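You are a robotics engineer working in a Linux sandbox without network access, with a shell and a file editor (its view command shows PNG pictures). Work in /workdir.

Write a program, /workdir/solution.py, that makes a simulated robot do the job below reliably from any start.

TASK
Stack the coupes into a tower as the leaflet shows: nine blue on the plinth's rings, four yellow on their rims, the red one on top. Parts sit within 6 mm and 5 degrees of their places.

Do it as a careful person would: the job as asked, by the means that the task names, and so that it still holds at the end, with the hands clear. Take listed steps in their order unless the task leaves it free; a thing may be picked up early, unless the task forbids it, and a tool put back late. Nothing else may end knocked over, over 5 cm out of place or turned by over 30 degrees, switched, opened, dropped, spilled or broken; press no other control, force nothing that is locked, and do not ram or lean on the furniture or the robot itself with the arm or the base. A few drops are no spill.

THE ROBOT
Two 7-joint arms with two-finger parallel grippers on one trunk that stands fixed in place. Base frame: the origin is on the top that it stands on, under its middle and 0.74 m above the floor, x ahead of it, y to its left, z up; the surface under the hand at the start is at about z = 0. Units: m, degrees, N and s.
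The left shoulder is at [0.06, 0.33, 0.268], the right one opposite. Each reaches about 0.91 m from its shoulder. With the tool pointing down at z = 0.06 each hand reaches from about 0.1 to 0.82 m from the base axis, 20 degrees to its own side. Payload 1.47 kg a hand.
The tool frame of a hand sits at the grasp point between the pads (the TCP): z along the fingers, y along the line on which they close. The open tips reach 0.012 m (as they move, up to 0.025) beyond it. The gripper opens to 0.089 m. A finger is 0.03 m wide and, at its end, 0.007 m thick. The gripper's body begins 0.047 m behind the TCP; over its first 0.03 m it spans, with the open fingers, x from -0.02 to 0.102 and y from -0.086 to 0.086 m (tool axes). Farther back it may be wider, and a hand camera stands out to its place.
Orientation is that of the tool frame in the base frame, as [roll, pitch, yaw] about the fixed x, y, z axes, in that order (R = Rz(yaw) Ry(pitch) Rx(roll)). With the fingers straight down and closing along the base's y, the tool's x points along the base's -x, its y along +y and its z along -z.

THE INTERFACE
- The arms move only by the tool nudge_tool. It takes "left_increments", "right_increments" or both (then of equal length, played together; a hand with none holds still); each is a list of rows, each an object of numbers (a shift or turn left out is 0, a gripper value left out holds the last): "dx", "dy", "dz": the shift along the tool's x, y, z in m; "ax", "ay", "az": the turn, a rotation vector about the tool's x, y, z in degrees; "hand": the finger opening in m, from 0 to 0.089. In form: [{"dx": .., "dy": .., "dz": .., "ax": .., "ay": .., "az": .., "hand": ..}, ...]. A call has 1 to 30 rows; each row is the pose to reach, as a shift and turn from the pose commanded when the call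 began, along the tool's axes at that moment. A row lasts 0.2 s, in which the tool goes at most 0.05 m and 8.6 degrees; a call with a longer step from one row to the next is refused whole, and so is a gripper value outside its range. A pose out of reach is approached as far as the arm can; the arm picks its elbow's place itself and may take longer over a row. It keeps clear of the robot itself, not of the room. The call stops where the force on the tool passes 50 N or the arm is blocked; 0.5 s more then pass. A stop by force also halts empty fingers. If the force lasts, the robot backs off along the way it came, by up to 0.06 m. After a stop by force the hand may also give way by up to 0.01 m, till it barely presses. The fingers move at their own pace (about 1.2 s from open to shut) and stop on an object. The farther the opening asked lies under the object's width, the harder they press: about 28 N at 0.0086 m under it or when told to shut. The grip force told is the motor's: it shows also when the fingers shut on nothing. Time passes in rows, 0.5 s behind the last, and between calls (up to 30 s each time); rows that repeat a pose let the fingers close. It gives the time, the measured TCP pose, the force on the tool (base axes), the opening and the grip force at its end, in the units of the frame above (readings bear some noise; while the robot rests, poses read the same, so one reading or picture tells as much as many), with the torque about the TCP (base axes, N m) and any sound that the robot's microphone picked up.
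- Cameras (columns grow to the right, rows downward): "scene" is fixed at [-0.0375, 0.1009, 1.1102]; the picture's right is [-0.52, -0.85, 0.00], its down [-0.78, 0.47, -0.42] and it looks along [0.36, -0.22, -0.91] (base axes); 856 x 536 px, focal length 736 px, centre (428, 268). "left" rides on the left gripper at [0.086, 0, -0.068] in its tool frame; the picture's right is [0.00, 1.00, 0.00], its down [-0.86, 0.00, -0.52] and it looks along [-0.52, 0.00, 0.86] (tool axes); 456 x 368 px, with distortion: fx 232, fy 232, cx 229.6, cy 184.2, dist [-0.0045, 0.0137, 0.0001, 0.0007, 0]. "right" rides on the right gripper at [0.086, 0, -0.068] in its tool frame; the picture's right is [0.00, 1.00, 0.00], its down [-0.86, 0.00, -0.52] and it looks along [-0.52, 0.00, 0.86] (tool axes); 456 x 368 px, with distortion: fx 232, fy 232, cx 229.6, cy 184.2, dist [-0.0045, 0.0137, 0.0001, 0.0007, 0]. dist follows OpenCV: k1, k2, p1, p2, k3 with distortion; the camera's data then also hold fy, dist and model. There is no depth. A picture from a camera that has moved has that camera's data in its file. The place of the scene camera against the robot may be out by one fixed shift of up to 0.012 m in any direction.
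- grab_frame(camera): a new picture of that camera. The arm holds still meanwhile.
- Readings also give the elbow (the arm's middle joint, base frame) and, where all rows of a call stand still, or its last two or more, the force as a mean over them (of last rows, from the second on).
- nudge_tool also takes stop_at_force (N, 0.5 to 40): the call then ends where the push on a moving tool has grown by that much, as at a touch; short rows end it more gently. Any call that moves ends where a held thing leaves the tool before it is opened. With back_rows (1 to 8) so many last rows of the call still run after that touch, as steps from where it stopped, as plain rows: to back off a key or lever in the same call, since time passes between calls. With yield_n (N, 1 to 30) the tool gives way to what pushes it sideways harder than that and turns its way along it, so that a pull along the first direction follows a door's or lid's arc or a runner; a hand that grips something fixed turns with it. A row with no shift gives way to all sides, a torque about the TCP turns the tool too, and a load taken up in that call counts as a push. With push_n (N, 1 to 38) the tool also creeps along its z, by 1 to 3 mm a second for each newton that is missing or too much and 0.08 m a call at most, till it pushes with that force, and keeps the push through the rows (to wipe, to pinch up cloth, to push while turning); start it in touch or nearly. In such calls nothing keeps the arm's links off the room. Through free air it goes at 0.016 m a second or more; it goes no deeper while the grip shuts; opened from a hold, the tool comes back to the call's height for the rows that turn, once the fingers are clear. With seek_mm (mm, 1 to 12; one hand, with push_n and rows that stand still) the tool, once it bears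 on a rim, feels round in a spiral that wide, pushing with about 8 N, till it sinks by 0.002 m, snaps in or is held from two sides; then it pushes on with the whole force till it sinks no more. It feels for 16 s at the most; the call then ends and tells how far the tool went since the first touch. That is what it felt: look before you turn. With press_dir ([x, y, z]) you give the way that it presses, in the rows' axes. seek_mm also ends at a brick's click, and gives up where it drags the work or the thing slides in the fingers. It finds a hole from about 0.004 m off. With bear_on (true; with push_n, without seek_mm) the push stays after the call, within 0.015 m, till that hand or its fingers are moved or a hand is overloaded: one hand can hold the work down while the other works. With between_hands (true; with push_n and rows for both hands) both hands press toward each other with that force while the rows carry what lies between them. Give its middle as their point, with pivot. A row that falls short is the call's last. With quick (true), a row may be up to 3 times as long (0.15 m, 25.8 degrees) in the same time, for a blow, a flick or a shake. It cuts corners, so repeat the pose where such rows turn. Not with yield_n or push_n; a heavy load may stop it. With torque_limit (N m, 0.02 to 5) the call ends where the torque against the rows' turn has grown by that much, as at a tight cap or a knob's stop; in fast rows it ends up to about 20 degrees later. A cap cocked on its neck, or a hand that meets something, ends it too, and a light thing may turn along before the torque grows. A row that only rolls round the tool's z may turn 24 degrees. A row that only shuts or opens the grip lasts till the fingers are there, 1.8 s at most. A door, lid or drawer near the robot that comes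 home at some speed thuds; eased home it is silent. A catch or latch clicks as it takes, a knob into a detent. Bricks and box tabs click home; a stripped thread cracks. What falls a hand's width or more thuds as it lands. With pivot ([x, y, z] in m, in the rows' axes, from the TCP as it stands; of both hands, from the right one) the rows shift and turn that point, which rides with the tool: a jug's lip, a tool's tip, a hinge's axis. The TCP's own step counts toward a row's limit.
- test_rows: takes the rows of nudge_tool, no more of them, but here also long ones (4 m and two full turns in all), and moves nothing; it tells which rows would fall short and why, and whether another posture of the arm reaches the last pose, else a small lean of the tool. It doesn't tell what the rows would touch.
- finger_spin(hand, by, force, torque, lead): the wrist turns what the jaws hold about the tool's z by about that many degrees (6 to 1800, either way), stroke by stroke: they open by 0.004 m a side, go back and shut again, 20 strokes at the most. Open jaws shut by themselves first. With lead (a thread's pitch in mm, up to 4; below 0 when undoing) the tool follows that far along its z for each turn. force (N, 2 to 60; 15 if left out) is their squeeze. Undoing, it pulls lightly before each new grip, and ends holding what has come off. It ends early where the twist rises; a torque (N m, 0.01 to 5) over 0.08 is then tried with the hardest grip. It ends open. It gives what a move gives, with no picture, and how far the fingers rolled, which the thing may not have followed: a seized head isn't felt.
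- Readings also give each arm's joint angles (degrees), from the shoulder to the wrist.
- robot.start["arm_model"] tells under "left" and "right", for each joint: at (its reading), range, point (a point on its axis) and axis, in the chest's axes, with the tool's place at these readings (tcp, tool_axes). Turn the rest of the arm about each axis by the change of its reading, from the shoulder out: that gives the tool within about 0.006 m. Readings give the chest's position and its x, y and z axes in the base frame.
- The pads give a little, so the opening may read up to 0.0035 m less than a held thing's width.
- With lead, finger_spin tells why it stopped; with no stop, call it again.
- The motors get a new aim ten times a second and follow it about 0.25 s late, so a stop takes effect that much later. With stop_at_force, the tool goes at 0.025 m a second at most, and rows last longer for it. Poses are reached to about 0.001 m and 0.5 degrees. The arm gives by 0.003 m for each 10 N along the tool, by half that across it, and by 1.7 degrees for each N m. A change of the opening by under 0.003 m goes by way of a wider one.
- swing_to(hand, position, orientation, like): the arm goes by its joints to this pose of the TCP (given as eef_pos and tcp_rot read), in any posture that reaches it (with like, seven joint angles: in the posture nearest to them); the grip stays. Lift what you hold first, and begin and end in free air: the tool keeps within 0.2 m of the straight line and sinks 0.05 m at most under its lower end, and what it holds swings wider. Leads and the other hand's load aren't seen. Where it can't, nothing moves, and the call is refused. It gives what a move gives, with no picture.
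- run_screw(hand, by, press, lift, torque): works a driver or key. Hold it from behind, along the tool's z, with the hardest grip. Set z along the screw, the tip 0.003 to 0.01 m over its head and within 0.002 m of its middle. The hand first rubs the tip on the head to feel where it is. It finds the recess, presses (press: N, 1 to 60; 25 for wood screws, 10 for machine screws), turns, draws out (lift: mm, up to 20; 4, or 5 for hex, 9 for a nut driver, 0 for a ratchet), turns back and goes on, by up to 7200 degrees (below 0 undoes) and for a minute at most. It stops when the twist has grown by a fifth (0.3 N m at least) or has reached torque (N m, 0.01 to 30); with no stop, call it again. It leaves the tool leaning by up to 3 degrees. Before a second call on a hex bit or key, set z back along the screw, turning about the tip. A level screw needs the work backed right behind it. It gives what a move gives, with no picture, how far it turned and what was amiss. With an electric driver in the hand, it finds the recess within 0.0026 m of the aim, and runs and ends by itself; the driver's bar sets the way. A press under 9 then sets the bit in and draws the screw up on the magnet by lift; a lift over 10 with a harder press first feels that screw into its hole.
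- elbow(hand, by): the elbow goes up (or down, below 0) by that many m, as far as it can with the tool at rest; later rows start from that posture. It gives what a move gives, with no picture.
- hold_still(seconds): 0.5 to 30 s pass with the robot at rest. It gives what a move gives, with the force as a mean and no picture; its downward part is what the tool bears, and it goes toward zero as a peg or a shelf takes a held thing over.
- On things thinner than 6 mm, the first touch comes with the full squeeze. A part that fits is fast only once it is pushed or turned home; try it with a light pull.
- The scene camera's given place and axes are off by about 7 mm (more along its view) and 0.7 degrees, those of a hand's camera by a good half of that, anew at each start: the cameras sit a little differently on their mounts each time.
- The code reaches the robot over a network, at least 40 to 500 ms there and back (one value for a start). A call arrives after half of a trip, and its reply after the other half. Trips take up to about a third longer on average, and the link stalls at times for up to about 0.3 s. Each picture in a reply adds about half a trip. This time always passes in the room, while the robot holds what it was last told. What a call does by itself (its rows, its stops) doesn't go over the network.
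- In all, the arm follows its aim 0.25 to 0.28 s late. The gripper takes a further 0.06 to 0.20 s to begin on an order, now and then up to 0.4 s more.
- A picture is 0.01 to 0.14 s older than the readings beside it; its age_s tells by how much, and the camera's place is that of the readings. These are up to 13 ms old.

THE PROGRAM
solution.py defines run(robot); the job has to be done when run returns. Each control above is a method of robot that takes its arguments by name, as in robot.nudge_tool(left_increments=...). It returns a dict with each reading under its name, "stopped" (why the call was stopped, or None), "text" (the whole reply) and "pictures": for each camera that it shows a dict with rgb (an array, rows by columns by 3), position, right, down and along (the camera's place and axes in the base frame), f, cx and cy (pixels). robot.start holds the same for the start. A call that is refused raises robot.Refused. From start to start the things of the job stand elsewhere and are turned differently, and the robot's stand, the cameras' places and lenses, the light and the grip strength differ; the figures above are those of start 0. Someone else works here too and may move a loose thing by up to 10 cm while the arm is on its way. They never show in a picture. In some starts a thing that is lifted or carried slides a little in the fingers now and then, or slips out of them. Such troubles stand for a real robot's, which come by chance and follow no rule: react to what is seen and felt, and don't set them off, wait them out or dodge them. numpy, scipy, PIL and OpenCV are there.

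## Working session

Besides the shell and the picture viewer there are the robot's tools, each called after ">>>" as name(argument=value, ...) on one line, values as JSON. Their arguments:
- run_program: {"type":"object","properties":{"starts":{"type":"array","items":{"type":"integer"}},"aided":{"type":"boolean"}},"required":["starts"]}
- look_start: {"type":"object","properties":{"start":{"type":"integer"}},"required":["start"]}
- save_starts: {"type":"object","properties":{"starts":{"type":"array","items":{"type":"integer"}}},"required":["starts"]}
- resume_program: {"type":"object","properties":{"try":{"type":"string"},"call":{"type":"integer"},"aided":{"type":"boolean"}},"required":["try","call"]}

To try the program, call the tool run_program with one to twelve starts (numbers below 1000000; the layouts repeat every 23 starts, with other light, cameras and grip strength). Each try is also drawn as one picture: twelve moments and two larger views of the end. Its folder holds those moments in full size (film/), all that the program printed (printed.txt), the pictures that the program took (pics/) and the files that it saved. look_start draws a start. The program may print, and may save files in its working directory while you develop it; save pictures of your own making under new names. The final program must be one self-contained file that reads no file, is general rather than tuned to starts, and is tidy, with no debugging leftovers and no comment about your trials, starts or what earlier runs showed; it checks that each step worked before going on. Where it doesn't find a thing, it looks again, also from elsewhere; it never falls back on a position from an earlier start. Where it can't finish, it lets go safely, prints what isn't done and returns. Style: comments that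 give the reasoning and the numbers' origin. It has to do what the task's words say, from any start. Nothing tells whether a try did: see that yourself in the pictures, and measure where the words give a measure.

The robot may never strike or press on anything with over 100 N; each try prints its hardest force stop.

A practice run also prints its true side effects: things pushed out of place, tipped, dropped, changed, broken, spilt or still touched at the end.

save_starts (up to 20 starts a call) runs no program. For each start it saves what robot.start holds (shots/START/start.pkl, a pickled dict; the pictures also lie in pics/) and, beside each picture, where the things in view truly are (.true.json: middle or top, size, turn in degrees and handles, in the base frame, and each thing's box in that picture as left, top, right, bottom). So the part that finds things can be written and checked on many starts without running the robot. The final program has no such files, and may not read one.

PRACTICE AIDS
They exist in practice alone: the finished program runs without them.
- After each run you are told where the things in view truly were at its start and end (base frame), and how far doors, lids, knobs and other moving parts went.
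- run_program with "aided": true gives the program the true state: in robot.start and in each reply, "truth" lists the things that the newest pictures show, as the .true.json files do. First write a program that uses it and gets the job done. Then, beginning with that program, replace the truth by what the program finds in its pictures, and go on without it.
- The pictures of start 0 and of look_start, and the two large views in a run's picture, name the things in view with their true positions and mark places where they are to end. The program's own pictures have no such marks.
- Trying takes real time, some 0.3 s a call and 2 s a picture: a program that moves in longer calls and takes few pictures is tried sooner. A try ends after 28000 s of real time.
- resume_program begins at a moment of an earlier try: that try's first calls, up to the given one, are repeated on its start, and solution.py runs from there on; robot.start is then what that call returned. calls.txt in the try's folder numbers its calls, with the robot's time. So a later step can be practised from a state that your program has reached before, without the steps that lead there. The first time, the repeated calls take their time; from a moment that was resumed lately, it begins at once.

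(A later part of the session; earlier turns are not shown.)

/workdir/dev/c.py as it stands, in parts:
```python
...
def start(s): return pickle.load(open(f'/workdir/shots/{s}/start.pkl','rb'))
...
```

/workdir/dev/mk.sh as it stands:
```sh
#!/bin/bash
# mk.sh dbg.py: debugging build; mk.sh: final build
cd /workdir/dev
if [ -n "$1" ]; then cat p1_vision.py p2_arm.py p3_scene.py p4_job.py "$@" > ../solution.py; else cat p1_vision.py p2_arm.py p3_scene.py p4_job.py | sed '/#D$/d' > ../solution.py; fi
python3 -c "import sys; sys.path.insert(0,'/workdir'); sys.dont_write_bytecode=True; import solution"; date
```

>>> run_program(starts=[212,213,214,215,216,217,218,219,220,221,222,223])

```text
start 212: the program ran to its end; ended at 601 s after 398 calls; force stops 0; side effects: none; picture: runs/028_start212/film.png
truly, at the start (base frame, m): slate plinth middle [0.205, 0.142, 0.006], turned -169.0 degrees; blue coupe middle [0.269, 0.327, 0.039], turned -43.0 degrees; blue coupe middle [0.424, 0.047, 0.039], turned 61.0 degrees; blue coupe middle [0.357, -0.284, 0.039], turned 92.0 degrees; blue coupe middle [0.498, 0.379, 0.039], turned 165.0 degrees; blue coupe middle [0.376, -0.189, 0.039], turned -172.0 degrees; blue coupe middle [0.392, 0.332, 0.039], turned -113.0 degrees; blue coupe middle [0.355, -0.074, 0.039], turned 9.0 degrees; blue coupe middle [0.449, 0.215, 0.039], turned -117.0 degrees; blue coupe middle [0.112, -0.146, 0.039], turned -158.0 degrees; yellow coupe middle [0.316, 0.436, 0.039], turned 21.0 degrees; yellow coupe middle [0.235, -0.239, 0.039], turned 81.0 degrees; yellow coupe middle [0.492, 0.492, 0.039], turned -95.0 degrees; yellow coupe middle [0.242, -0.156, 0.039], turned -6.0 degrees; red coupe middle [0.172,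 0.385, 0.039], turned 69.0 degrees; leaflet middle [0.617, 0.096, 0.133], turned -90.0 degrees
truly, at the end (base frame, m): slate plinth middle [0.205, 0.142, 0.006], turned -169.0 degrees; blue coupe middle [0.143, 0.131, 0.051], turned -75.0 degrees; blue coupe middle [0.155, 0.07, 0.051], turned 36.0 degrees; blue coupe middle [0.253, 0.215, 0.051], turned 155.0 degrees; blue coupe middle [0.264, 0.154, 0.051], turned 109.0 degrees; blue coupe middle [0.192, 0.202, 0.051], turned -125.0 degrees; blue coupe middle [0.216, 0.081, 0.051], turned -162.0 degrees; blue coupe middle [0.132, 0.19, 0.051], turned 46.0 degrees; blue coupe middle [0.204, 0.144, 0.051], turned -134.0 degrees; blue coupe middle [0.277, 0.094, 0.051], turned 123.0 degrees; yellow coupe middle [0.167, 0.166, 0.129], turned -65.0 degrees; yellow coupe middle [0.242, 0.118, 0.129], turned 105.0 degrees; yellow coupe middle [0.18, 0.106, 0.129], turned -179.0 degrees; yellow coupe middle [0.229, 0.178, 0.129], turned -83.0 degrees; red coupe middle [0.206, 0.142, 0.207], turned -35.0 degrees
Trouble: the blue coupe is not where it was seen.
Trouble: the blue coupe is not where it was seen.
The tower stands.

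start 213: the program ran to its end; ended at 695 s after 382 calls; force stops 0; side effects: none; picture: runs/028_start213/film.png
truly, at the start (base frame, m): slate plinth middle [0.225, 0.137, 0.006], turned 3.0 degrees; blue coupe middle [0.356, 0.443, 0.039], turned -153.0 degrees; blue coupe middle [0.427, -0.286, 0.039], turned 89.0 degrees; blue coupe middle [0.368, -0.142, 0.039], turned 0.0 degrees; blue coupe middle [0.401, 0.567, 0.039], turned 43.0 degrees; blue coupe middle [0.343, -0.047, 0.039], turned -164.0 degrees; blue coupe middle [0.348, 0.355, 0.039], turned -7.0 degrees; blue coupe middle [0.234, -0.083, 0.039], turned 161.0 degrees; blue coupe middle [0.19, 0.326, 0.039], turned 146.0 degrees; blue coupe middle [0.117, -0.129, 0.039], turned 53.0 degrees; yellow coupe middle [0.236, 0.471, 0.039], turned 129.0 degrees; yellow coupe middle [0.137, -0.231, 0.039], turned -44.0 degrees; yellow coupe middle [0.455, 0.401, 0.039], turned -96.0 degrees; yellow coupe middle [0.446, 0.139, 0.039], turned 24.0 degrees; red coupe middle [0.444, -0.011, 0.039], turned 26.0 degrees; leaflet middle [0.609, 0.1, 0.133], turned -90.0 degrees
truly, at the end (base frame, m): slate plinth middle [0.225, 0.137, 0.006], turned 3.0 degrees; blue coupe middle [0.224, 0.139, 0.051], turned 144.0 degrees; blue coupe middle [0.162, 0.135, 0.051], turned 160.0 degrees; blue coupe middle [0.282, 0.203, 0.051], turned 46.0 degrees; blue coupe middle [0.286, 0.142, 0.051], turned -33.0 degrees; blue coupe middle [0.158, 0.197, 0.051], turned -176.0 degrees; blue coupe middle [0.165, 0.072, 0.051], turned -84.0 degrees; blue coupe middle [0.22, 0.2, 0.051], turned -176.0 degrees; blue coupe middle [0.289, 0.079, 0.051], turned 56.0 degrees; blue coupe middle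 [0.227, 0.076, 0.051], turned 49.0 degrees; yellow coupe middle [0.195, 0.105, 0.129], turned 33.0 degrees; yellow coupe middle [0.256, 0.108, 0.129], turned -139.0 degrees; yellow coupe middle [0.255, 0.17, 0.129], turned -148.0 degrees; yellow coupe middle [0.191, 0.167, 0.129], turned -7.0 degrees; red coupe middle [0.224, 0.137, 0.207], turned 9.0 degrees
The tower stands.

start 214: the program ran to its end; ended at 576 s after 376 calls; force stops 0; side effects: none; picture: runs/028_start214/film.png
truly, at the start (base frame, m): slate plinth middle [0.296, 0.007, 0.006], turned -92.0 degrees; blue coupe middle [0.467, 0.113, 0.039], turned -104.0 degrees; blue coupe middle [0.08, -0.139, 0.039], turned -11.0 degrees; blue coupe middle [0.277, -0.42, 0.039], turned -30.0 degrees; blue coupe middle [0.244, 0.392, 0.039], turned -115.0 degrees; blue coupe middle [0.228, -0.223, 0.039], turned -81.0 degrees; blue coupe middle [0.415, 0.39, 0.039], turned -2.0 degrees; blue coupe middle [0.478, -0.445, 0.039], turned -165.0 degrees; blue coupe middle [0.12, 0.071, 0.039], turned -137.0 degrees; blue coupe middle [0.302, -0.321, 0.039], turned -11.0 degrees; yellow coupe middle [0.27, 0.297, 0.039], turned 179.0 degrees; yellow coupe middle [0.35, -0.174, 0.039], turned -169.0 degrees; yellow coupe middle [0.399, 0.232, 0.039], turned 43.0 degrees; yellow coupe middle [0.38, -0.27, 0.039], turned -176.0 degrees; red coupe middle [0.511, 0.331, 0.039], turned 36.0 degrees; leaflet middle [0.624, -0.004, 0.133], turned -90.0 degrees
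truly, at the end (base frame, m): slate plinth middle [0.296, 0.007, 0.006], turned -92.0 degrees; blue coupe middle [0.294, 0.006, 0.051], turned -122.0 degrees; blue coupe middle [0.294, -0.056, 0.051], turned -13.0 degrees; blue coupe middle [0.234, 0.008, 0.051], turned 52.0 degrees; blue coupe middle [0.296, 0.068, 0.051], turned 166.0 degrees; blue coupe middle [0.358, 0.066, 0.051], turned -55.0 degrees; blue coupe middle [0.355, 0.005, 0.051], turned -59.0 degrees; blue coupe middle [0.235, 0.072, 0.051], turned -92.0 degrees; blue coupe middle [0.353, -0.057, 0.051], turned -122.0 degrees; blue coupe middle [0.233, -0.053, 0.051], turned 45.0 degrees; yellow coupe middle [0.325, -0.024, 0.129], turned 125.0 degrees; yellow coupe middle [0.266, 0.039, 0.129], turned -154.0 degrees; yellow coupe middle [0.263, -0.024, 0.129], turned -2.0 degrees; yellow coupe middle [0.328, 0.037, 0.129], turned -128.0 degrees; red coupe middle [0.295, 0.009, 0.207], turned 63.0 degrees
The tower stands.

start 215: the program ran to its end; ended at 675 s after 387 calls; force stops 0; side effects: none; picture: runs/028_start215/film.png
truly, at the start (base frame, m): slate plinth middle [0.224, -0.134, 0.006], turned -83.0 degrees; blue coupe middle [0.096, 0.036, 0.039], turned -95.0 degrees; blue coupe middle [0.397, -0.552, 0.039], turned -36.0 degrees; blue coupe middle [0.343, -0.399, 0.039], turned 48.0 degrees; blue coupe middle [0.391, 0.141, 0.039], turned 127.0 degrees; blue coupe middle [0.346, -0.304, 0.039], turned -2.0 degrees; blue coupe middle [0.152, 0.237, 0.039], turned -138.0 degrees; blue coupe middle [0.302, -0.581, 0.039], turned -22.0 degrees; blue coupe middle [0.236, 0.093, 0.039], turned 24.0 degrees; yellow coupe middle [0.259, 0.243, 0.039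], turned -63.0 degrees; yellow coupe middle [0.19, -0.366, 0.039], turned -25.0 degrees; yellow coupe middle [0.394, -0.052, 0.039], turned -154.0 degrees; yellow coupe middle [0.433, -0.432, 0.039], turned -179.0 degrees; red coupe middle [0.392, -0.163, 0.039], turned 18.0 degrees; leaflet middle [0.569, -0.173, 0.133], turned -88.0 degrees
truly, at the end (base frame, m): slate plinth middle [0.224, -0.134, 0.006], turned -83.0 degrees; blue coupe middle [0.17, -0.205, 0.051], turned -63.0 degrees; blue coupe middle [0.214, -0.072, 0.051], turned 49.0 degrees; blue coupe middle [0.153, -0.081, 0.051], turned 114.0 degrees; blue coupe middle [0.162, -0.143, 0.051], turned 90.0 degrees; blue coupe middle [0.283, -0.127, 0.051], turned 45.0 degrees; blue coupe middle [0.223, -0.136, 0.051], turned -160.0 degrees; blue coupe middle [0.277, -0.065, 0.051], turned 76.0 degrees; blue coupe middle [0.231, -0.197, 0.051], turned 8.0 degrees; blue coupe middle [0.293, -0.19, 0.051], turned 129.0 degrees; yellow coupe middle [0.259, -0.161, 0.129], turned 13.0 degrees; yellow coupe middle [0.251, -0.099, 0.129], turned 12.0 degrees; yellow coupe middle [0.196, -0.168, 0.129], turned -158.0 degrees; yellow coupe middle [0.188, -0.108, 0.129], turned -111.0 degrees; red coupe middle [0.222, -0.134, 0.207], turned 44.0 degrees
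Trouble: the yellow coupe is not where it was seen.
The tower stands.

start 216: the program ran to its end; ended at 599 s after 382 calls; force stops 0; side effects: none; picture: runs/028_start216/film.png
truly, at the start (base frame, m): slate plinth middle [0.295, 0.0, 0.006], turned -90.0 degrees; blue coupe middle [0.228, 0.168, 0.039], turned -94.0 degrees; blue coupe middle [0.46, -0.031, 0.039], turned -175.0 degrees; blue coupe middle [0.369, -0.393, 0.039], turned 92.0 degrees; blue coupe middle [0.239, 0.257, 0.039], turned 128.0 degrees; blue coupe middle [0.491, -0.327, 0.039], turned 135.0 degrees; blue coupe middle [0.286, 0.43, 0.039], turned -150.0 degrees; blue coupe middle [0.157, -0.423, 0.039], turned -26.0 degrees; blue coupe middle [0.426, 0.194, 0.039], turned -73.0 degrees; blue coupe middle [0.209, -0.297, 0.039], turned 64.0 degrees; yellow coupe middle [0.106, 0.214, 0.039], turned -147.0 degrees; yellow coupe middle [0.347, -0.23, 0.039], turned -21.0 degrees; yellow coupe middle [0.317, 0.162, 0.039], turned 35.0 degrees; yellow coupe middle [0.137, -0.043, 0.039], turned 81.0 degrees; red coupe middle [0.396, 0.338, 0.039], turned 82.0 degrees; leaflet middle [0.614, -0.005, 0.133], turned -89.0 degrees
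truly, at the end (base frame, m): slate plinth middle [0.295, 0.0, 0.006], turned -90.0 degrees; blue coupe middle [0.231, -0.06, 0.051], turned -115.0 degrees; blue coupe middle [0.234, 0.062, 0.051], turned -151.0 degrees; blue coupe middle [0.358, 0.062, 0.051], turned 150.0 degrees; blue coupe middle [0.358, -0.061, 0.051], turned 86.0 degrees; blue coupe middle [0.296, 0.064, 0.051], turned -166.0 degrees; blue coupe middle [0.293, -0.06, 0.051], turned 125.0 degrees; blue coupe middle [0.235, -0.001, 0.051], turned 77.0 degrees; blue coupe middle [0.293, 0.002, 0.051], turned -98.0 degrees; blue coupe middle [0.356, 0.002, 0.051], turned 21.0 degrees; yellow coupe middle [0.325, -0.029, 0.129], turned -99.0 degrees; yellow coupe middle [0.327, 0.032, 0.129], turned 21.0 degrees; yellow coupe middle [0.263, -0.031, 0.129], turned -65.0 degrees; yellow coupe middle [0.264, 0.031, 0.129], turned 6.0 degrees; red coupe middle [0.294, 0.0, 0.207], turned 20.0 degrees
Trouble: the yellow coupe is not where it was seen.
The tower stands.

start 217: the program ran to its end; ended at 496 s after 325 calls; force stops 0; side effects: none; picture: runs/028_start217/film.png
truly, at the start (base frame, m): slate plinth middle [0.345, -0.013, 0.006], turned 92.0 degrees; blue coupe middle [0.331, 0.332, 0.039], turned 4.0 degrees; blue coupe middle [0.044, -0.127, 0.039], turned -15.0 degrees; blue coupe middle [0.378, -0.484, 0.039], turned 157.0 degrees; blue coupe middle [0.369, 0.236, 0.039], turned 132.0 degrees; blue coupe middle [0.384, -0.211, 0.039], turned 14.0 degrees; blue coupe middle [0.215, 0.153, 0.039], turned 60.0 degrees; blue coupe middle [0.277, -0.206, 0.039], turned -76.0 degrees; blue coupe middle [0.522, 0.248, 0.039], turned 92.0 degrees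; yellow coupe middle [0.414, 0.147, 0.039], turned 163.0 degrees; yellow coupe middle [0.147, 0.0, 0.039], turned -109.0 degrees; yellow coupe middle [0.485, 0.334, 0.039], turned 61.0 degrees; yellow coupe middle [0.454, -0.381, 0.039], turned -173.0 degrees; red coupe middle [0.23, 0.247, 0.039], turned -180.0 degrees; leaflet middle [0.623, -0.08, 0.133], turned -91.0 degrees
truly, at the end (base frame, m): slate plinth middle [0.345, -0.013, 0.006], turned 92.0 degrees; blue coupe middle [0.347, -0.074, 0.051], turned -54.0 degrees; blue coupe middle [0.406, 0.051, 0.051], turned -107.0 degrees; blue coupe middle [0.285, -0.016, 0.051], turned -130.0 degrees; blue coupe middle [0.407, -0.01, 0.051], turned 106.0 degrees; blue coupe middle [0.282, 0.047, 0.051], turned 12.0 degrees; blue coupe middle [0.345, -0.011, 0.051], turned 66.0 degrees; blue coupe middle [0.343, 0.05, 0.051], turned -43.0 degrees; blue coupe middle [0.285, -0.077, 0.051], turned 61.0 degrees; blue coupe middle [0.41, -0.072, 0.051], turned 142.0 degrees; yellow coupe middle [0.314, 0.018, 0.129], turned 73.0 degrees; yellow coupe middle [0.315, -0.044, 0.129], turned -91.0 degrees; yellow coupe middle [0.374, 0.02, 0.129], turned 18.0 degrees; yellow coupe middle [0.377, -0.042, 0.129], turned -134.0 degrees; red coupe middle [0.345, -0.014, 0.207], turned 153.0 degrees
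The tower stands.

start 218: the program ran to its end; ended at 638 s after 406 calls; force stops 0; side effects: none; picture: runs/028_start218/film.png
truly, at the start (base frame, m): slate plinth middle [0.296, -0.149, 0.006], turned -87.0 degrees; blue coupe middle [0.293, 0.077, 0.039], turned 93.0 degrees; blue coupe middle [0.118, -0.229, 0.039], turned 152.0 degrees; blue coupe middle [0.386, -0.59, 0.039], turned -116.0 degrees; blue coupe middle [0.147, 0.103, 0.039], turned 25.0 degrees; blue coupe middle [0.301, -0.422, 0.039], turned -95.0 degrees; blue coupe middle [0.284, 0.216, 0.039], turned 88.0 degrees; blue coupe middle [0.276, -0.543, 0.039], turned -167.0 degrees; blue coupe middle [0.534, 0.215, 0.039], turned 36.0 degrees; blue coupe middle [0.187, -0.402, 0.039], turned -145.0 degrees; yellow coupe middle [0.415, 0.163, 0.039], turned 44.0 degrees; yellow coupe middle [0.309, -0.319, 0.039], turned -134.0 degrees; yellow coupe middle [0.455, 0.044, 0.039], turned -102.0 degrees; yellow coupe middle [0.405, -0.439, 0.039], turned 138.0 degrees; red coupe middle [0.459, -0.144, 0.039], turned 115.0 degrees; leaflet middle [0.609, -0.15, 0.133], turned -90.0 degrees
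truly, at the end (base frame, m): slate plinth middle [0.296, -0.149, 0.006], turned -87.0 degrees; blue coupe middle [0.357, -0.145, 0.051], turned 65.0 degrees; blue coupe middle [0.23, -0.09, 0.051], turned 93.0 degrees; blue coupe middle [0.296, -0.148, 0.051], turned -29.0 degrees; blue coupe middle [0.237, -0.214, 0.051], turned 36.0 degrees; blue coupe middle [0.293, -0.086, 0.051], turned -27.0 degrees; blue coupe middle [0.298, -0.209, 0.051], turned 43.0 degrees; blue coupe middle [0.355, -0.083, 0.051], turned -76.0 degrees; blue coupe middle [0.361, -0.208, 0.051], turned -7.0 degrees; blue coupe middle [0.234, -0.151, 0.051], turned -97.0 degrees; yellow coupe middle [0.328, -0.178, 0.129], turned 28.0 degrees; yellow coupe middle [0.264, -0.119, 0.129], turned 136.0 degrees; yellow coupe middle [0.267, -0.181, 0.129], turned -113.0 degrees; yellow coupe middle [0.326, -0.117, 0.129], turned -157.0 degrees; red coupe middle [0.297, -0.149, 0.207], turned 33.0 degrees
The tower stands.

start 219: the program ran to its end; ended at 674 s after 403 calls; force stops 0; side effects: none; picture: runs/028_start219/film.png
truly, at the start (base frame, m): slate plinth middle [0.295, -0.2, 0.006], turned -90.0 degrees; blue coupe middle [0.268, 0.039, 0.039], turned -10.0 degrees; blue coupe middle [0.216, -0.387, 0.039], turned 29.0 degrees; blue coupe middle [0.527, 0.091, 0.039], turned 4.0 degrees; blue coupe middle [0.398, -0.355, 0.039], turned 82.0 degrees; blue coupe middle [0.314, 0.164, 0.039], turned 114.0 degrees; blue coupe middle [0.312, -0.472, 0.039], turned -98.0 degrees; blue coupe middle [0.184, 0.16, 0.039], turned 105.0 degrees; blue coupe middle [0.407, -0.482, 0.039], turned 73.0 degrees; yellow coupe middle [0.159, -0.022, 0.039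], turned 25.0 degrees; yellow coupe middle [0.46, -0.126, 0.039], turned 179.0 degrees; yellow coupe middle [0.429, 0.136, 0.039], turned -172.0 degrees; yellow coupe middle [0.467, -0.25, 0.039], turned -4.0 degrees; red coupe middle [0.377, -0.02, 0.039], turned 90.0 degrees; leaflet middle [0.619, -0.19, 0.133], turned -92.0 degrees
truly, at the end (base frame, m): slate plinth middle [0.295, -0.2, 0.006], turned -90.0 degrees; blue coupe middle [0.355, -0.198, 0.051], turned -42.0 degrees; blue coupe middle [0.293, -0.198, 0.051], turned -38.0 degrees; blue coupe middle [0.232, -0.198, 0.051], turned 79.0 degrees; blue coupe middle [0.232, -0.261, 0.051], turned -44.0 degrees; blue coupe middle [0.232, -0.137, 0.051], turned 132.0 degrees; blue coupe middle [0.293, -0.261, 0.051], turned 16.0 degrees; blue coupe middle [0.294, -0.137, 0.051], turned -25.0 degrees; blue coupe middle [0.355, -0.26, 0.051], turned 29.0 degrees; blue coupe middle [0.356, -0.137, 0.051], turned 126.0 degrees; yellow coupe middle [0.262, -0.229, 0.129], turned -18.0 degrees; yellow coupe middle [0.325, -0.169, 0.129], turned -178.0 degrees; yellow coupe middle [0.325, -0.23, 0.129], turned 170.0 degrees; yellow coupe middle [0.264, -0.168, 0.129], turned -90.0 degrees; red coupe middle [0.293, -0.199, 0.207], turned 16.0 degrees
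Trouble: the blue coupe is not where it was seen.
The tower stands.

start 220: the program ran to its end; ended at 678 s after 408 calls; force stops 0; side effects: none; picture: runs/028_start220/film.png
truly, at the start (base frame, m): slate plinth middle [0.233, -0.078, 0.006], turned -177.0 degrees; blue coupe middle [0.012, 0.109, 0.039], turned -91.0 degrees; blue coupe middle [0.257, -0.281, 0.039], turned 53.0 degrees; blue coupe middle [0.031, -0.151, 0.039], turned 8.0 degrees; blue coupe middle [0.156, 0.153, 0.039], turned 108.0 degrees; blue coupe middle [0.295, -0.498, 0.039], turned 83.0 degrees; blue coupe middle [0.243, 0.211, 0.039], turned 79.0 degrees; blue coupe middle [0.373, -0.439, 0.039], turned -84.0 degrees; yellow coupe middle [0.419, 0.278, 0.039], turned -164.0 degrees; yellow coupe middle [0.357, -0.29, 0.039], turned 50.0 degrees; yellow coupe middle [0.394, 0.123, 0.039], turned -22.0 degrees; yellow coupe middle [0.491, -0.301, 0.039], turned -22.0 degrees; red coupe middle [0.253, 0.123, 0.039], turned -3.0 degrees; leaflet middle [0.554, -0.016, 0.133], turned -93.0 degrees
truly, at the end (base frame, m): slate plinth middle [0.233, -0.078, 0.006], turned -177.0 degrees; blue coupe middle [0.292, -0.013, 0.051], turned -31.0 degrees; blue coupe middle [0.294, -0.076, 0.051], turned 150.0 degrees; blue coupe middle [0.296, -0.136, 0.051], turned -73.0 degrees; blue coupe middle [0.17, -0.081, 0.051], turned 93.0 degrees; blue coupe middle [0.235, -0.14, 0.051], turned 122.0 degrees; blue coupe middle [0.229, -0.016, 0.051], turned 107.0 degrees; blue coupe middle [0.166, -0.02, 0.051], turned -178.0 degrees; blue coupe middle [0.173, -0.143, 0.051], turned 124.0 degrees; blue coupe middle [0.232, -0.078, 0.051], turned -17.0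 degrees; yellow coupe middle [0.26, -0.045, 0.129], turned 147.0 degrees; yellow coupe middle [0.203, -0.11, 0.129], turned 91.0 degrees; yellow coupe middle [0.265, -0.107, 0.129], turned 43.0 degrees; yellow coupe middle [0.201, -0.048, 0.129], turned 123.0 degrees; red coupe middle [0.232, -0.076, 0.207], turned 93.0 degrees
Trouble: the right arm stopped: it fell short.
The tower stands.

start 221: the program ran to its end; ended at 647 s after 396 calls; force stops 0; side effects: none; picture: runs/028_start221/film.png
truly, at the start (base frame, m): slate plinth middle [0.338, -0.103, 0.006], turned -77.0 degrees; blue coupe middle [0.322, 0.073, 0.039], turned -178.0 degrees; blue coupe middle [0.168, -0.293, 0.039], turned 166.0 degrees; blue coupe middle [0.334, 0.336, 0.039], turned 162.0 degrees; blue coupe middle [0.334, -0.469, 0.039], turned 165.0 degrees; blue coupe middle [0.13, 0.112, 0.039], turned 139.0 degrees; blue coupe middle [0.507, -0.38, 0.039], turned -111.0 degrees; blue coupe middle [0.433, 0.104, 0.039], turned 104.0 degrees; blue coupe middle [0.316, -0.345, 0.039], turned 9.0 degrees; yellow coupe middle [0.42, 0.276, 0.039], turned 95.0 degrees; yellow coupe middle [0.088, -0.139, 0.039], turned -37.0 degrees; yellow coupe middle [0.22, 0.164, 0.039], turned 171.0 degrees; yellow coupe middle [0.44, -0.538, 0.039], turned -74.0 degrees; red coupe middle [0.164, 0.266, 0.039], turned 44.0 degrees; leaflet middle [0.619, -0.087, 0.133], turned -89.0 degrees
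truly, at the end (base frame, m): slate plinth middle [0.338, -0.103, 0.006], turned -77.0 degrees; blue coupe middle [0.397, -0.089, 0.051], turned -177.0 degrees; blue coupe middle [0.263, -0.056, 0.051], turned 116.0 degrees; blue coupe middle [0.336, -0.101, 0.051], turned 4.0 degrees; blue coupe middle [0.412, -0.148, 0.051], turned 114.0 degrees; blue coupe middle [0.277, -0.116, 0.051], turned -125.0 degrees; blue coupe middle [0.352, -0.162, 0.051], turned 149.0 degrees; blue coupe middle [0.384, -0.028, 0.051], turned -61.0 degrees; blue coupe middle [0.291, -0.177, 0.051], turned 88.0 degrees; blue coupe middle [0.322, -0.043, 0.051], turned 55.0 degrees; yellow coupe middle [0.36, -0.066, 0.129], turned 57.0 degrees; yellow coupe middle [0.374, -0.125, 0.129], turned -103.0 degrees; yellow coupe middle [0.316, -0.139, 0.129], turned 165.0 degrees; yellow coupe middle [0.301, -0.08, 0.129], turned -33.0 degrees; red coupe middle [0.339, -0.102, 0.207], turned 29.0 degrees
The tower stands.

start 222: the program ran to its end; ended at 670 s after 479 calls; force stops 0; side effects: none; picture: runs/028_start222/film.png
truly, at the start (base frame, m): slate plinth middle [0.294, -0.018, 0.006], turned -90.0 degrees; blue coupe middle [0.446, 0.195, 0.039], turned 55.0 degrees; blue coupe middle [0.034, -0.123, 0.039], turned 176.0 degrees; blue coupe middle [0.33, -0.375, 0.039], turned -77.0 degrees; blue coupe middle [0.212, 0.339, 0.039], turned -96.0 degrees; blue coupe middle [0.341, -0.281, 0.039], turned 147.0 degrees; blue coupe middle [0.221, 0.196, 0.039], turned -22.0 degrees; blue coupe middle [0.149, -0.258, 0.039], turned -66.0 degrees; blue coupe middle [0.461, 0.078, 0.039], turned 27.0 degrees; blue coupe middle [0.446, -0.426,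 0.039], turned 180.0 degrees; yellow coupe middle [0.316, 0.244, 0.039], turned 105.0 degrees; yellow coupe middle [0.247, -0.195, 0.039], turned 121.0 degrees; yellow coupe middle [0.212, 0.444, 0.039], turned -159.0 degrees; yellow coupe middle [0.481, -0.166, 0.039], turned 173.0 degrees; red coupe middle [0.139, 0.025, 0.039], turned -165.0 degrees; leaflet middle [0.625, 0.058, 0.133], turned -90.0 degrees
truly, at the end (base frame, m): slate plinth middle [0.294, -0.018, 0.006], turned -90.0 degrees; blue coupe middle [0.293, -0.078, 0.051], turned 15.0 degrees; blue coupe middle [0.294, 0.045, 0.051], turned 154.0 degrees; blue coupe middle [0.232, -0.018, 0.051], turned -7.0 degrees; blue coupe middle [0.357, -0.081, 0.051], turned -143.0 degrees; blue coupe middle [0.231, 0.044, 0.051], turned 151.0 degrees; blue coupe middle [0.232, -0.081, 0.051], turned -58.0 degrees; blue coupe middle [0.355, 0.045, 0.051], turned -29.0 degrees; blue coupe middle [0.357, -0.018, 0.051], turned 27.0 degrees; blue coupe middle [0.294, -0.018, 0.051], turned -106.0 degrees; yellow coupe middle [0.262, -0.048, 0.129], turned 79.0 degrees; yellow coupe middle [0.263, 0.012, 0.129], turned 27.0 degrees; yellow coupe middle [0.324, -0.047, 0.129], turned -8.0 degrees; yellow coupe middle [0.325, 0.012, 0.129], turned -171.0 degrees; red coupe middle [0.294, -0.018, 0.207], turned 120.0 degrees
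Trouble: the yellow coupe is not where it was seen.
Trouble: the yellow coupe slipped out.
Trouble: the yellow coupe slipped out.
The tower stands.

start 223: the program ran to its end; ended at 54 s after 34 calls; force stops 9, the hardest at 69 N; side effects: none; picture: runs/028_start223/film.png
truly, at the start (base frame, m): slate plinth middle [0.298, -0.021, 0.006], turned -1.0 degrees; blue coupe middle [0.084, 0.128, 0.039], turned 56.0 degrees; blue coupe middle [0.393, -0.513, 0.039], turned -111.0 degrees; blue coupe middle [0.458, -0.221, 0.039], turned -46.0 degrees; blue coupe middle [0.177, 0.17, 0.039], turned -29.0 degrees; blue coupe middle [0.374, -0.347, 0.039], turned -46.0 degrees; blue coupe middle [0.228, 0.322, 0.039], turned -104.0 degrees; blue coupe middle [0.203, -0.382, 0.039], turned -167.0 degrees; blue coupe middle [0.409, 0.16, 0.039], turned -42.0 degrees; blue coupe middle [0.088, -0.164, 0.039], turned 107.0 degrees; yellow coupe middle [0.28, 0.165, 0.039], turned -52.0 degrees; yellow coupe middle [0.194, -0.186, 0.039], turned -27.0 degrees; yellow coupe middle [0.357, 0.336, 0.039], turned -117.0 degrees; yellow coupe middle [0.295, -0.248, 0.039], turned -145.0 degrees; red coupe middle [0.526, 0.228, 0.039], turned 87.0 degrees; leaflet middle [0.614, -0.035, 0.133], turned -91.0 degrees
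truly, at the end (base frame, m): slate plinth middle [0.298, -0.021, 0.006], turned -1.0 degrees; blue coupe middle [0.084, 0.128, 0.039], turned 56.0 degrees; blue coupe middle [0.393, -0.513, 0.039], turned -111.0 degrees; blue coupe middle [0.458, -0.221, 0.039], turned -46.0 degrees; blue coupe middle [0.177, 0.17, 0.039], turned -29.0 degrees; blue coupe middle [0.374, -0.347, 0.039], turned -46.0 degrees; blue coupe middle [0.228, 0.322, 0.039], turned -104.0 degrees; blue coupe middle [0.203, -0.382, 0.039], turned -167.0 degrees; blue coupe middle [0.409, 0.16, 0.039], turned -42.0 degrees; blue coupe middle [0.088, -0.164, 0.039], turned 107.0 degrees; yellow coupe middle [0.28, 0.165, 0.039], turned -52.0 degrees; yellow coupe middle [0.194, -0.186, 0.039], turned -27.0 degrees; yellow coupe middle [0.357, 0.336, 0.039], turned -117.0 degrees; yellow coupe middle [0.295, -0.248, 0.039], turned -145.0 degrees; red coupe middle [0.526, 0.228, 0.039], turned 87.0 degrees
Trouble: the left arm stopped: stopped in row 3 (left hand): the force on the tool passed its limit at 69 N (the readings are from after the stop); the commanded pose is now the measured one.
Trouble: the left arm stopped: stopped in row 3 (left hand): the force on the tool passed its limit at 61 N (the readings are from after the stop); the commanded pose is now the measured one.
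Trouble: the left arm stopped: stopped in row 3 (left hand): the force on the tool passed its limit at 58 N (the readings are from after the stop); the commanded pose is now the measured one.
Trouble: the left arm stopped: stopped in row 3 (left hand): the force on the tool passed its limit at 57 N (the readings are from after the stop); the commanded pose is now the measured one.
Trouble: the left arm stopped: stopped in row 3 (left hand): the force on the tool passed its limit at 64 N (the readings are from after the stop); the commanded pose is now the measured one.
Trouble: the left arm stopped: stopped in row 3 (left hand): the force on the tool passed its limit at 55 N (the readings are from after the stop); the commanded pose is now the measured one.
Trouble: the left arm stopped: stopped in row 3 (left hand): the force on the tool passed its limit at 68 N (the readings are from after the stop); the commanded pose is now the measured one.
Trouble: the left arm stopped: stopped in row 3 (left hand): the force on the tool passed its limit at 54 N (the readings are from after the stop); the commanded pose is now the measured one.
Not done: blue at [-1.0, -1.0], blue at [-1.0, 0.0], blue at [-1.0, 1.0], blue at [0.0, -1.0], blue at [0.0, 0.0], blue at [0.0, 1.0], blue at [1.0, -1.0], blue at [1.0, 0.0], blue at [1.0, 1.0], yellow at [-0.5, -0.5], yellow at [-0.5, 0.5], yellow at [0.5, -0.5], yellow at [0.5, 0.5], red at [0.0, 0.0].
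```

View /workdir/runs/028_start223/film.png

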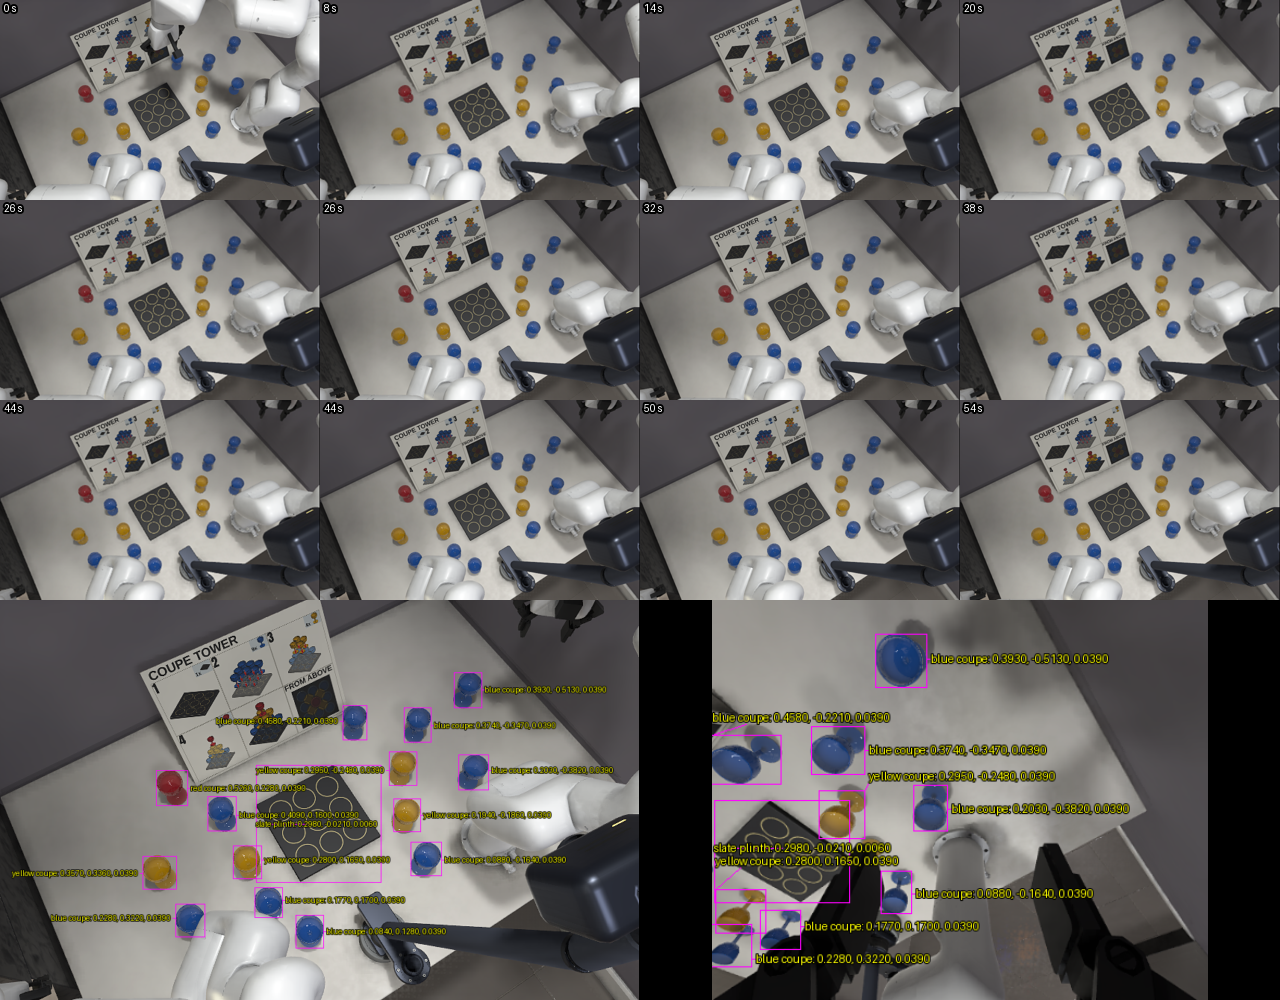

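```bash
cd /workdir/runs/028_start223; ls . pics film; cut -c1-330 calls.txt | head -40; cat /tmp/cov_0.txt /tmp/cov_4.txt | wc -l
```

```text
.:
calls.txt
film
film.png
pics
printed.txt
solution.py

film:
00_0s.png
01_8s.png
02_14s.png
03_20s.png
04_26s.png
05_26s.png
06_32s.png
07_38s.png
08_44s.png
09_44s.png
10_50s.png
11_54s.png

pics:
000_left.json
000_left.png
000_right.json
000_right.png
000_scene.json
000_scene.png
009_scene.json
009_scene.png
014_scene.json
014_scene.png
019_scene.json
019_scene.png
024_scene.json
024_scene.png
029_scene.json
029_scene.png
034_scene.json
034_scene.png
039_scene.json
039_scene.png
1 1.7 s test_rows
2 8.2 s nudge_tool
3 9.4 s swing_to
4 9.5 s test_rows
5 10.7 s nudge_tool
6 14.3 s hold_still
7 14.5 s grab_frame
8 15.4 s test_rows
9 16.5 s nudge_tool
10 20.2 s hold_still
11 20.3 s grab_frame
12 21.5 s test_rows
13 22.6 s nudge_tool
14 26.3 s hold_still
15 26.4 s grab_frame
16 27.3 s test_rows
17 28.5 s nudge_tool
18 32.1 s hold_still
19 32.2 s grab_frame
20 33.3 s test_rows
21 34.4 s nudge_tool
22 38.1 s hold_still
23 38.2 s grab_frame
24 39.2 s test_rows
25 40.4 s nudge_tool
26 44.0 s hold_still
27 44.1 s grab_frame
28 45.2 s test_rows
29 46.3 s nudge_tool
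30 50.0 s hold_still
31 50.1 s grab_frame
32 51.0 s test_rows
33 52.1 s nudge_tool
34 53.5 s swing_to
300
```

>>> save_starts(starts=[223])

```text
shots/223: start.pkl, pics/000_scene.true.json, pics/000_right.true.json, pics/000_left.true.json
```

View /workdir/runs/028_start223/pics/000_left.png

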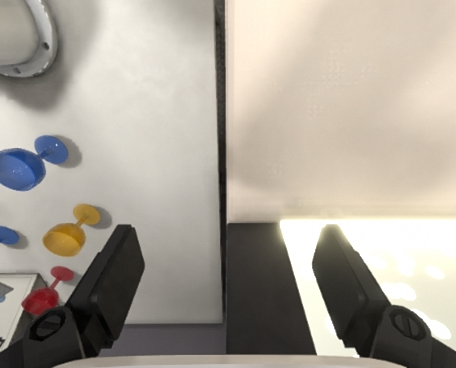

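View /workdir/runs/028_start223/pics/009_scene.png

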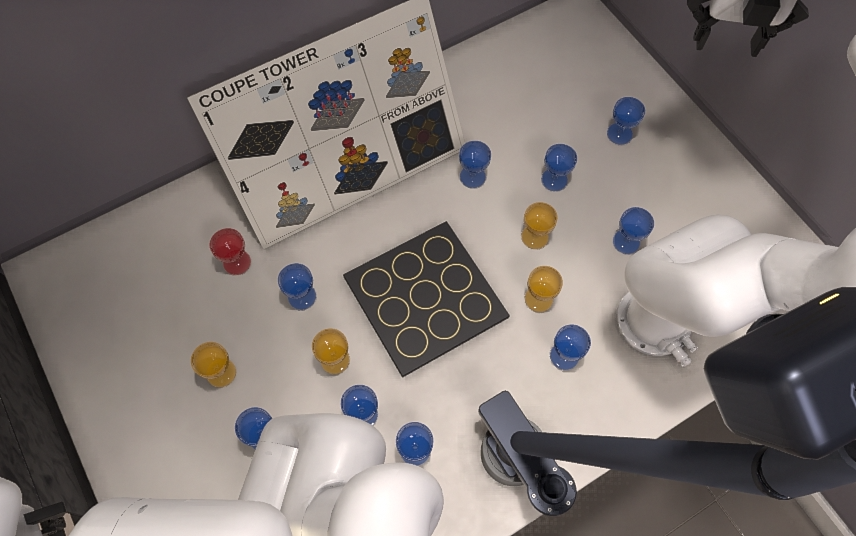

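```bash
cd /workdir/dev; cat c.py; ls /workdir /workdir/shots | head -40
```

```text
import pickle,glob,cv2,numpy as np,json
from scipy.optimize import least_squares
from scipy.spatial.transform import Rotation as Rot
def K(p): return np.array([[p['f'],0,p['cx']],[0,p.get('fy',p['f']),p['cy']],[0,0,1.]])
def D(p): return np.array(p.get('dist',np.zeros(5)),float)
def Rc(p): return np.array([p['right'],p['down'],p['along']],float)
def proj(p,X):
    q=(np.asarray(X,float)-p['position'])@Rc(p).T
    return cv2.projectPoints(q.reshape(-1,3),np.zeros(3),np.zeros(3),K(p),D(p))[0].reshape(-1,2)
def rays(p,uv):
    n=cv2.undistortPoints(np.asarray(uv,float).reshape(-1,1,2),K(p),D(p)).reshape(-1,2)
    return np.c_[n,np.ones(len(n))]@Rc(p)
def onplane(p,uv,z):
    d=rays(p,uv); return p['position']+d*((z-p['position'][2])/d[:,2])[:,None]
def start(s): return pickle.load(open(f'/workdir/shots/{s}/start.pkl','rb'))
def truth(s):
    th={}
    for c in ('scene','left','right'):
        for t in json.load(open(f'/workdir/shots/{s}/pics/000_{c}.true.json'))['things']:
            th[(t['name'],tuple(t['centre']))]=t
    return list(th.values())
def grid(ims,n):
    ims=list(ims)
    while len(ims)%n: ims.append(ims[0]*0)
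    return np.vstack([np.hstack(ims[i:i+n]) for i in range(0,len(ims),n)])
/workdir:
dev
pics
runs
shots
solution.py
start0

/workdir/shots:
0
1
10
11
12
13
14
15
16
17
18
19
2
20
21
22
223
23
24
25
26
27
28
29
3
30
300
301
302
303
304
```

```bash
cd /workdir/dev; cat > st.py <<'EOF'
import c as C, numpy as np, glob, os
np.set_printoptions(suppress=True,linewidth=200,precision=3)
CEN = [-.2,-.19,0,-.1,0,.1,.1,0,-.15,0,-.05,-.15,-.2,-.05,-.09,0,-.04,0,.1,-.1,.1,-.15,0]
rows=[]
for d in glob.glob('/workdir/shots/*'):
    n=int(os.path.basename(d)); s=C.start(n)
    rows.append((n,CEN[n%23],*s['left_eef_pos'],*s['left_tcp_rot'],*s['right_eef_pos'],*s['right_tcp_rot'],*s['left_elbow'],*s['right_elbow']))
R=np.array(rows)
print('left, by y - mid'); print(R[np.argsort(-(R[:,3]-R[:,1]))][:25][:,[0,1,2,3,4,5,6,7,14,15,16]])
print('right, by y - mid'); print(R[np.argsort((R[:,9]-R[:,1]))][:15][:,[0,1,8,9,10,11,12,13,17,18,19]])
print(R[:,2:].min(0),R[:,2:].max(0))
s=C.start(223); print({k:v for k,v in s.items() if k not in('pictures','arm_model','text')})
EOF
python3 st.py
```

```text
left, by y - mid
[[ 223.      -0.04     0.171    0.602    0.271  180.       0.     180.      -0.052    0.236    0.53 ]
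 [ 305.       0.1      0.429    0.499    0.278 -180.       0.     180.       0.054    0.293    0.565]
 [ 327.       0.1      0.436    0.494    0.252  180.       0.    -180.       0.059    0.306    0.567]
 [ 365.       0.1      0.427    0.477    0.242 -180.       0.    -180.       0.077    0.252    0.553]
 [ 373.       0.1      0.457    0.466    0.288 -180.       0.     180.       0.073    0.277    0.562]
 [ 388.       0.1      0.446    0.46     0.242 -180.       0.    -180.       0.051    0.318    0.565]
 [  51.       0.1      0.436    0.452    0.26  -180.       0.    -180.       0.042    0.29     0.564]
 [  28.       0.1      0.456    0.45     0.267 -180.       0.    -180.       0.051    0.319    0.568]
 [  52.       0.1      0.426    0.448    0.32  -180.       0.     180.       0.031    0.281    0.562]
 [  20.       0.1      0.396    0.443    0.337  180.       0.     180.       0.013    0.261    0.554]
 [  29.       0.1      0.465    0.442    0.289 -180.       0.    -180.       0.077    0.271    0.558]
 [ 318.      -0.1      0.458    0.241    0.276  180.       0.     180.       0.08     0.433    0.545]
 [ 397.       0.1      0.429    0.438    0.26  -180.       0.     180.       0.034    0.285    0.559]
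 [   6.       0.1      0.476    0.436    0.343 -180.       0.     180.       0.095    0.247    0.553]
 [  42.      -0.1      0.447    0.232    0.275 -180.       0.    -180.       0.078    0.441    0.545]
 [ 351.       0.1      0.405    0.43     0.323 -180.       0.    -180.       0.006    0.281    0.555]
 [ 316.       0.       0.421    0.329    0.277  180.       0.1    180.       0.034    0.511    0.504]
 [ 339.       0.       0.425    0.323    0.251  180.       0.    -180.       0.055    0.53     0.487]
 [  43.       0.1      0.512    0.423    0.266 -180.       0.    -180.       0.12     0.259    0.555]
 [  19.      -0.1      0.409    0.217    0.274 -180.       0.    -180.       0.018    0.382    0.557]
 [  16.      -0.04     0.373    0.273    0.343  180.       0.     180.       0.06     0.539    0.483]
 [ 328.       0.1      0.401    0.388    0.317 -180.       0.    -180.      -0.       0.252    0.548]
 [  39.      -0.04     0.392    0.246    0.301  180.       0.     180.       0.038    0.488    0.522]
 [ 396.       0.1      0.369    0.386    0.314  180.       0.     180.      -0.02     0.218    0.531]
 [ 385.       0.       0.451    0.286    0.246  180.       0.    -180.       0.101    0.527    0.49 ]]
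right, by y - mid
[[  21.      -0.15     0.186   -0.71     0.346 -180.       0.     180.       0.048   -0.306    0.565]
 [ 366.      -0.15     0.186   -0.71     0.336 -180.       0.    -180.       0.049   -0.308    0.567]
 [ 343.      -0.15     0.186   -0.71     0.289 -180.       0.     180.       0.041   -0.307    0.567]
 [ 330.      -0.15     0.186   -0.71     0.282 -180.       0.     180.       0.055   -0.305    0.566]
 [  44.      -0.15     0.186   -0.71     0.346 -180.       0.    -180.       0.051   -0.306    0.565]
 [ 376.      -0.15     0.186   -0.71     0.33  -180.       0.    -180.       0.056   -0.303    0.567]
 [ 389.      -0.15     0.186   -0.71     0.32   180.       0.    -180.       0.046   -0.308    0.566]
 [ 353.      -0.15     0.186   -0.71     0.28  -180.       0.    -180.       0.05    -0.306    0.567]
 [   8.      -0.15     0.186   -0.71     0.344  180.       0.     180.       0.048   -0.306    0.567]
 [ 320.      -0.15     0.186   -0.71     0.328 -180.       0.     180.       0.049   -0.304    0.566]
 [  11.      -0.15     0.188   -0.71     0.299 -180.       0.     180.       0.051   -0.304    0.564]
 [ 323.      -0.19     0.068   -0.731    0.267  180.       0.    -180.       0.059   -0.309    0.567]
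 [ 392.      -0.19     0.068   -0.731    0.312  180.       0.     180.       0.058   -0.302    0.564]
 [ 300.      -0.19     0.068   -0.73     0.316  180.       0.     180.       0.057   -0.302    0.565]
 [ 346.      -0.19     0.068   -0.73     0.302  180.       0.     180.       0.048   -0.303    0.566]]
[   0.171   -0.089    0.217 -180.       0.    -180.       0.067   -0.731    0.216 -180.       0.    -180.      -0.052    0.206    0.483   -0.047   -0.537    0.472] [  0.551   0.602   0.347 180.      0.1   180.      0.565   0.044   0.347 180.      0.1   180.      0.219   0.539   0.569   0.208  -0.16    0.569]
{'stopped': None, 't': 0.0, 'left_eef_pos': [0.1711, 0.6019, 0.2713], 'left_tcp_rot': [180.0, 0.0, 180.0], 'left_wrist_force': [-0.5, 0.2, -0.1], 'left_wrist_torque': [0.01, -0.01, -0.01], 'left_finger_gap': 0.0888, 'left_grip_force': 0.0, 'left_joint angles': [-46.8, -38.5, -16.3, 141.9, -10.4, 75.7, 122.9], 'left_elbow': [-0.0517, 0.2358, 0.5299], 'right_eef_pos': [0.3818, -0.0877, 0.3453], 'right_tcp_rot': [-180.0, 0.0, 180.0], 'right_wrist_force': [0.4, -1.0, -0.4], 'right_wrist_torque': [0.0, 0.0, 0.03], 'right_finger_gap': 0.0889, 'right_grip_force': 0.0, 'right_joint angles': [46.2, -14.8, -7.9, 112.9, -2.0, 81.7, -141.1], 'right_elbow': [0.0479, -0.3525, 0.5643], 'chest position': [-0.0, -0.0, 0.2681], 'chest axes': [[1.0, 0.0, 0.0], [0.0, 1.0, 0.0], [0.0, 0.0, 1.0]]}
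```

```bash
cd /workdir/dev; ./mk.sh dbg.py; grep -c "None | None" /tmp/cov_0.txt /tmp/cov_4.txt; grep -h "| None |" /tmp/cov_0.txt /tmp/cov_4.txt | grep -v "None | None" | wc -l; cat lg.py
```

```text
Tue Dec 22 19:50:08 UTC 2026
/tmp/cov_0.txt:19
/tmp/cov_4.txt:25
256
import sys, pickle, numpy as np
np.set_printoptions(suppress=True, linewidth=200)
def load(r): return pickle.load(open(f'/workdir/runs/{r}/log.pkl','rb'))
if __name__=='__main__':
    L=load(sys.argv[1]); a,b=int(sys.argv[2]),int(sys.argv[3])
    for i,(n,k,r) in list(enumerate(L))[a:b+1]:
        s='left' if 'left_increments' in k or k.get('hand')=='left' or k.get('camera')=='left' else 'right'
        if n in('nudge_tool','swing_to'):
            print(i,n,s,len(k.get(s+'_increments',[])),'t',r.get('t'),np.round(r[s+'_eef_pos'],3),np.round(r[s+'_tcp_rot']),np.round(r[s+'_joint angles']),'gap',r[s+'_finger_gap'],'F',r[s+'_wrist_force'],(r['stopped'] or '')[:70])
        else: print(i,n,k.get('camera',''),r.get('text','')[:60] if n=='test_rows' else '')
```

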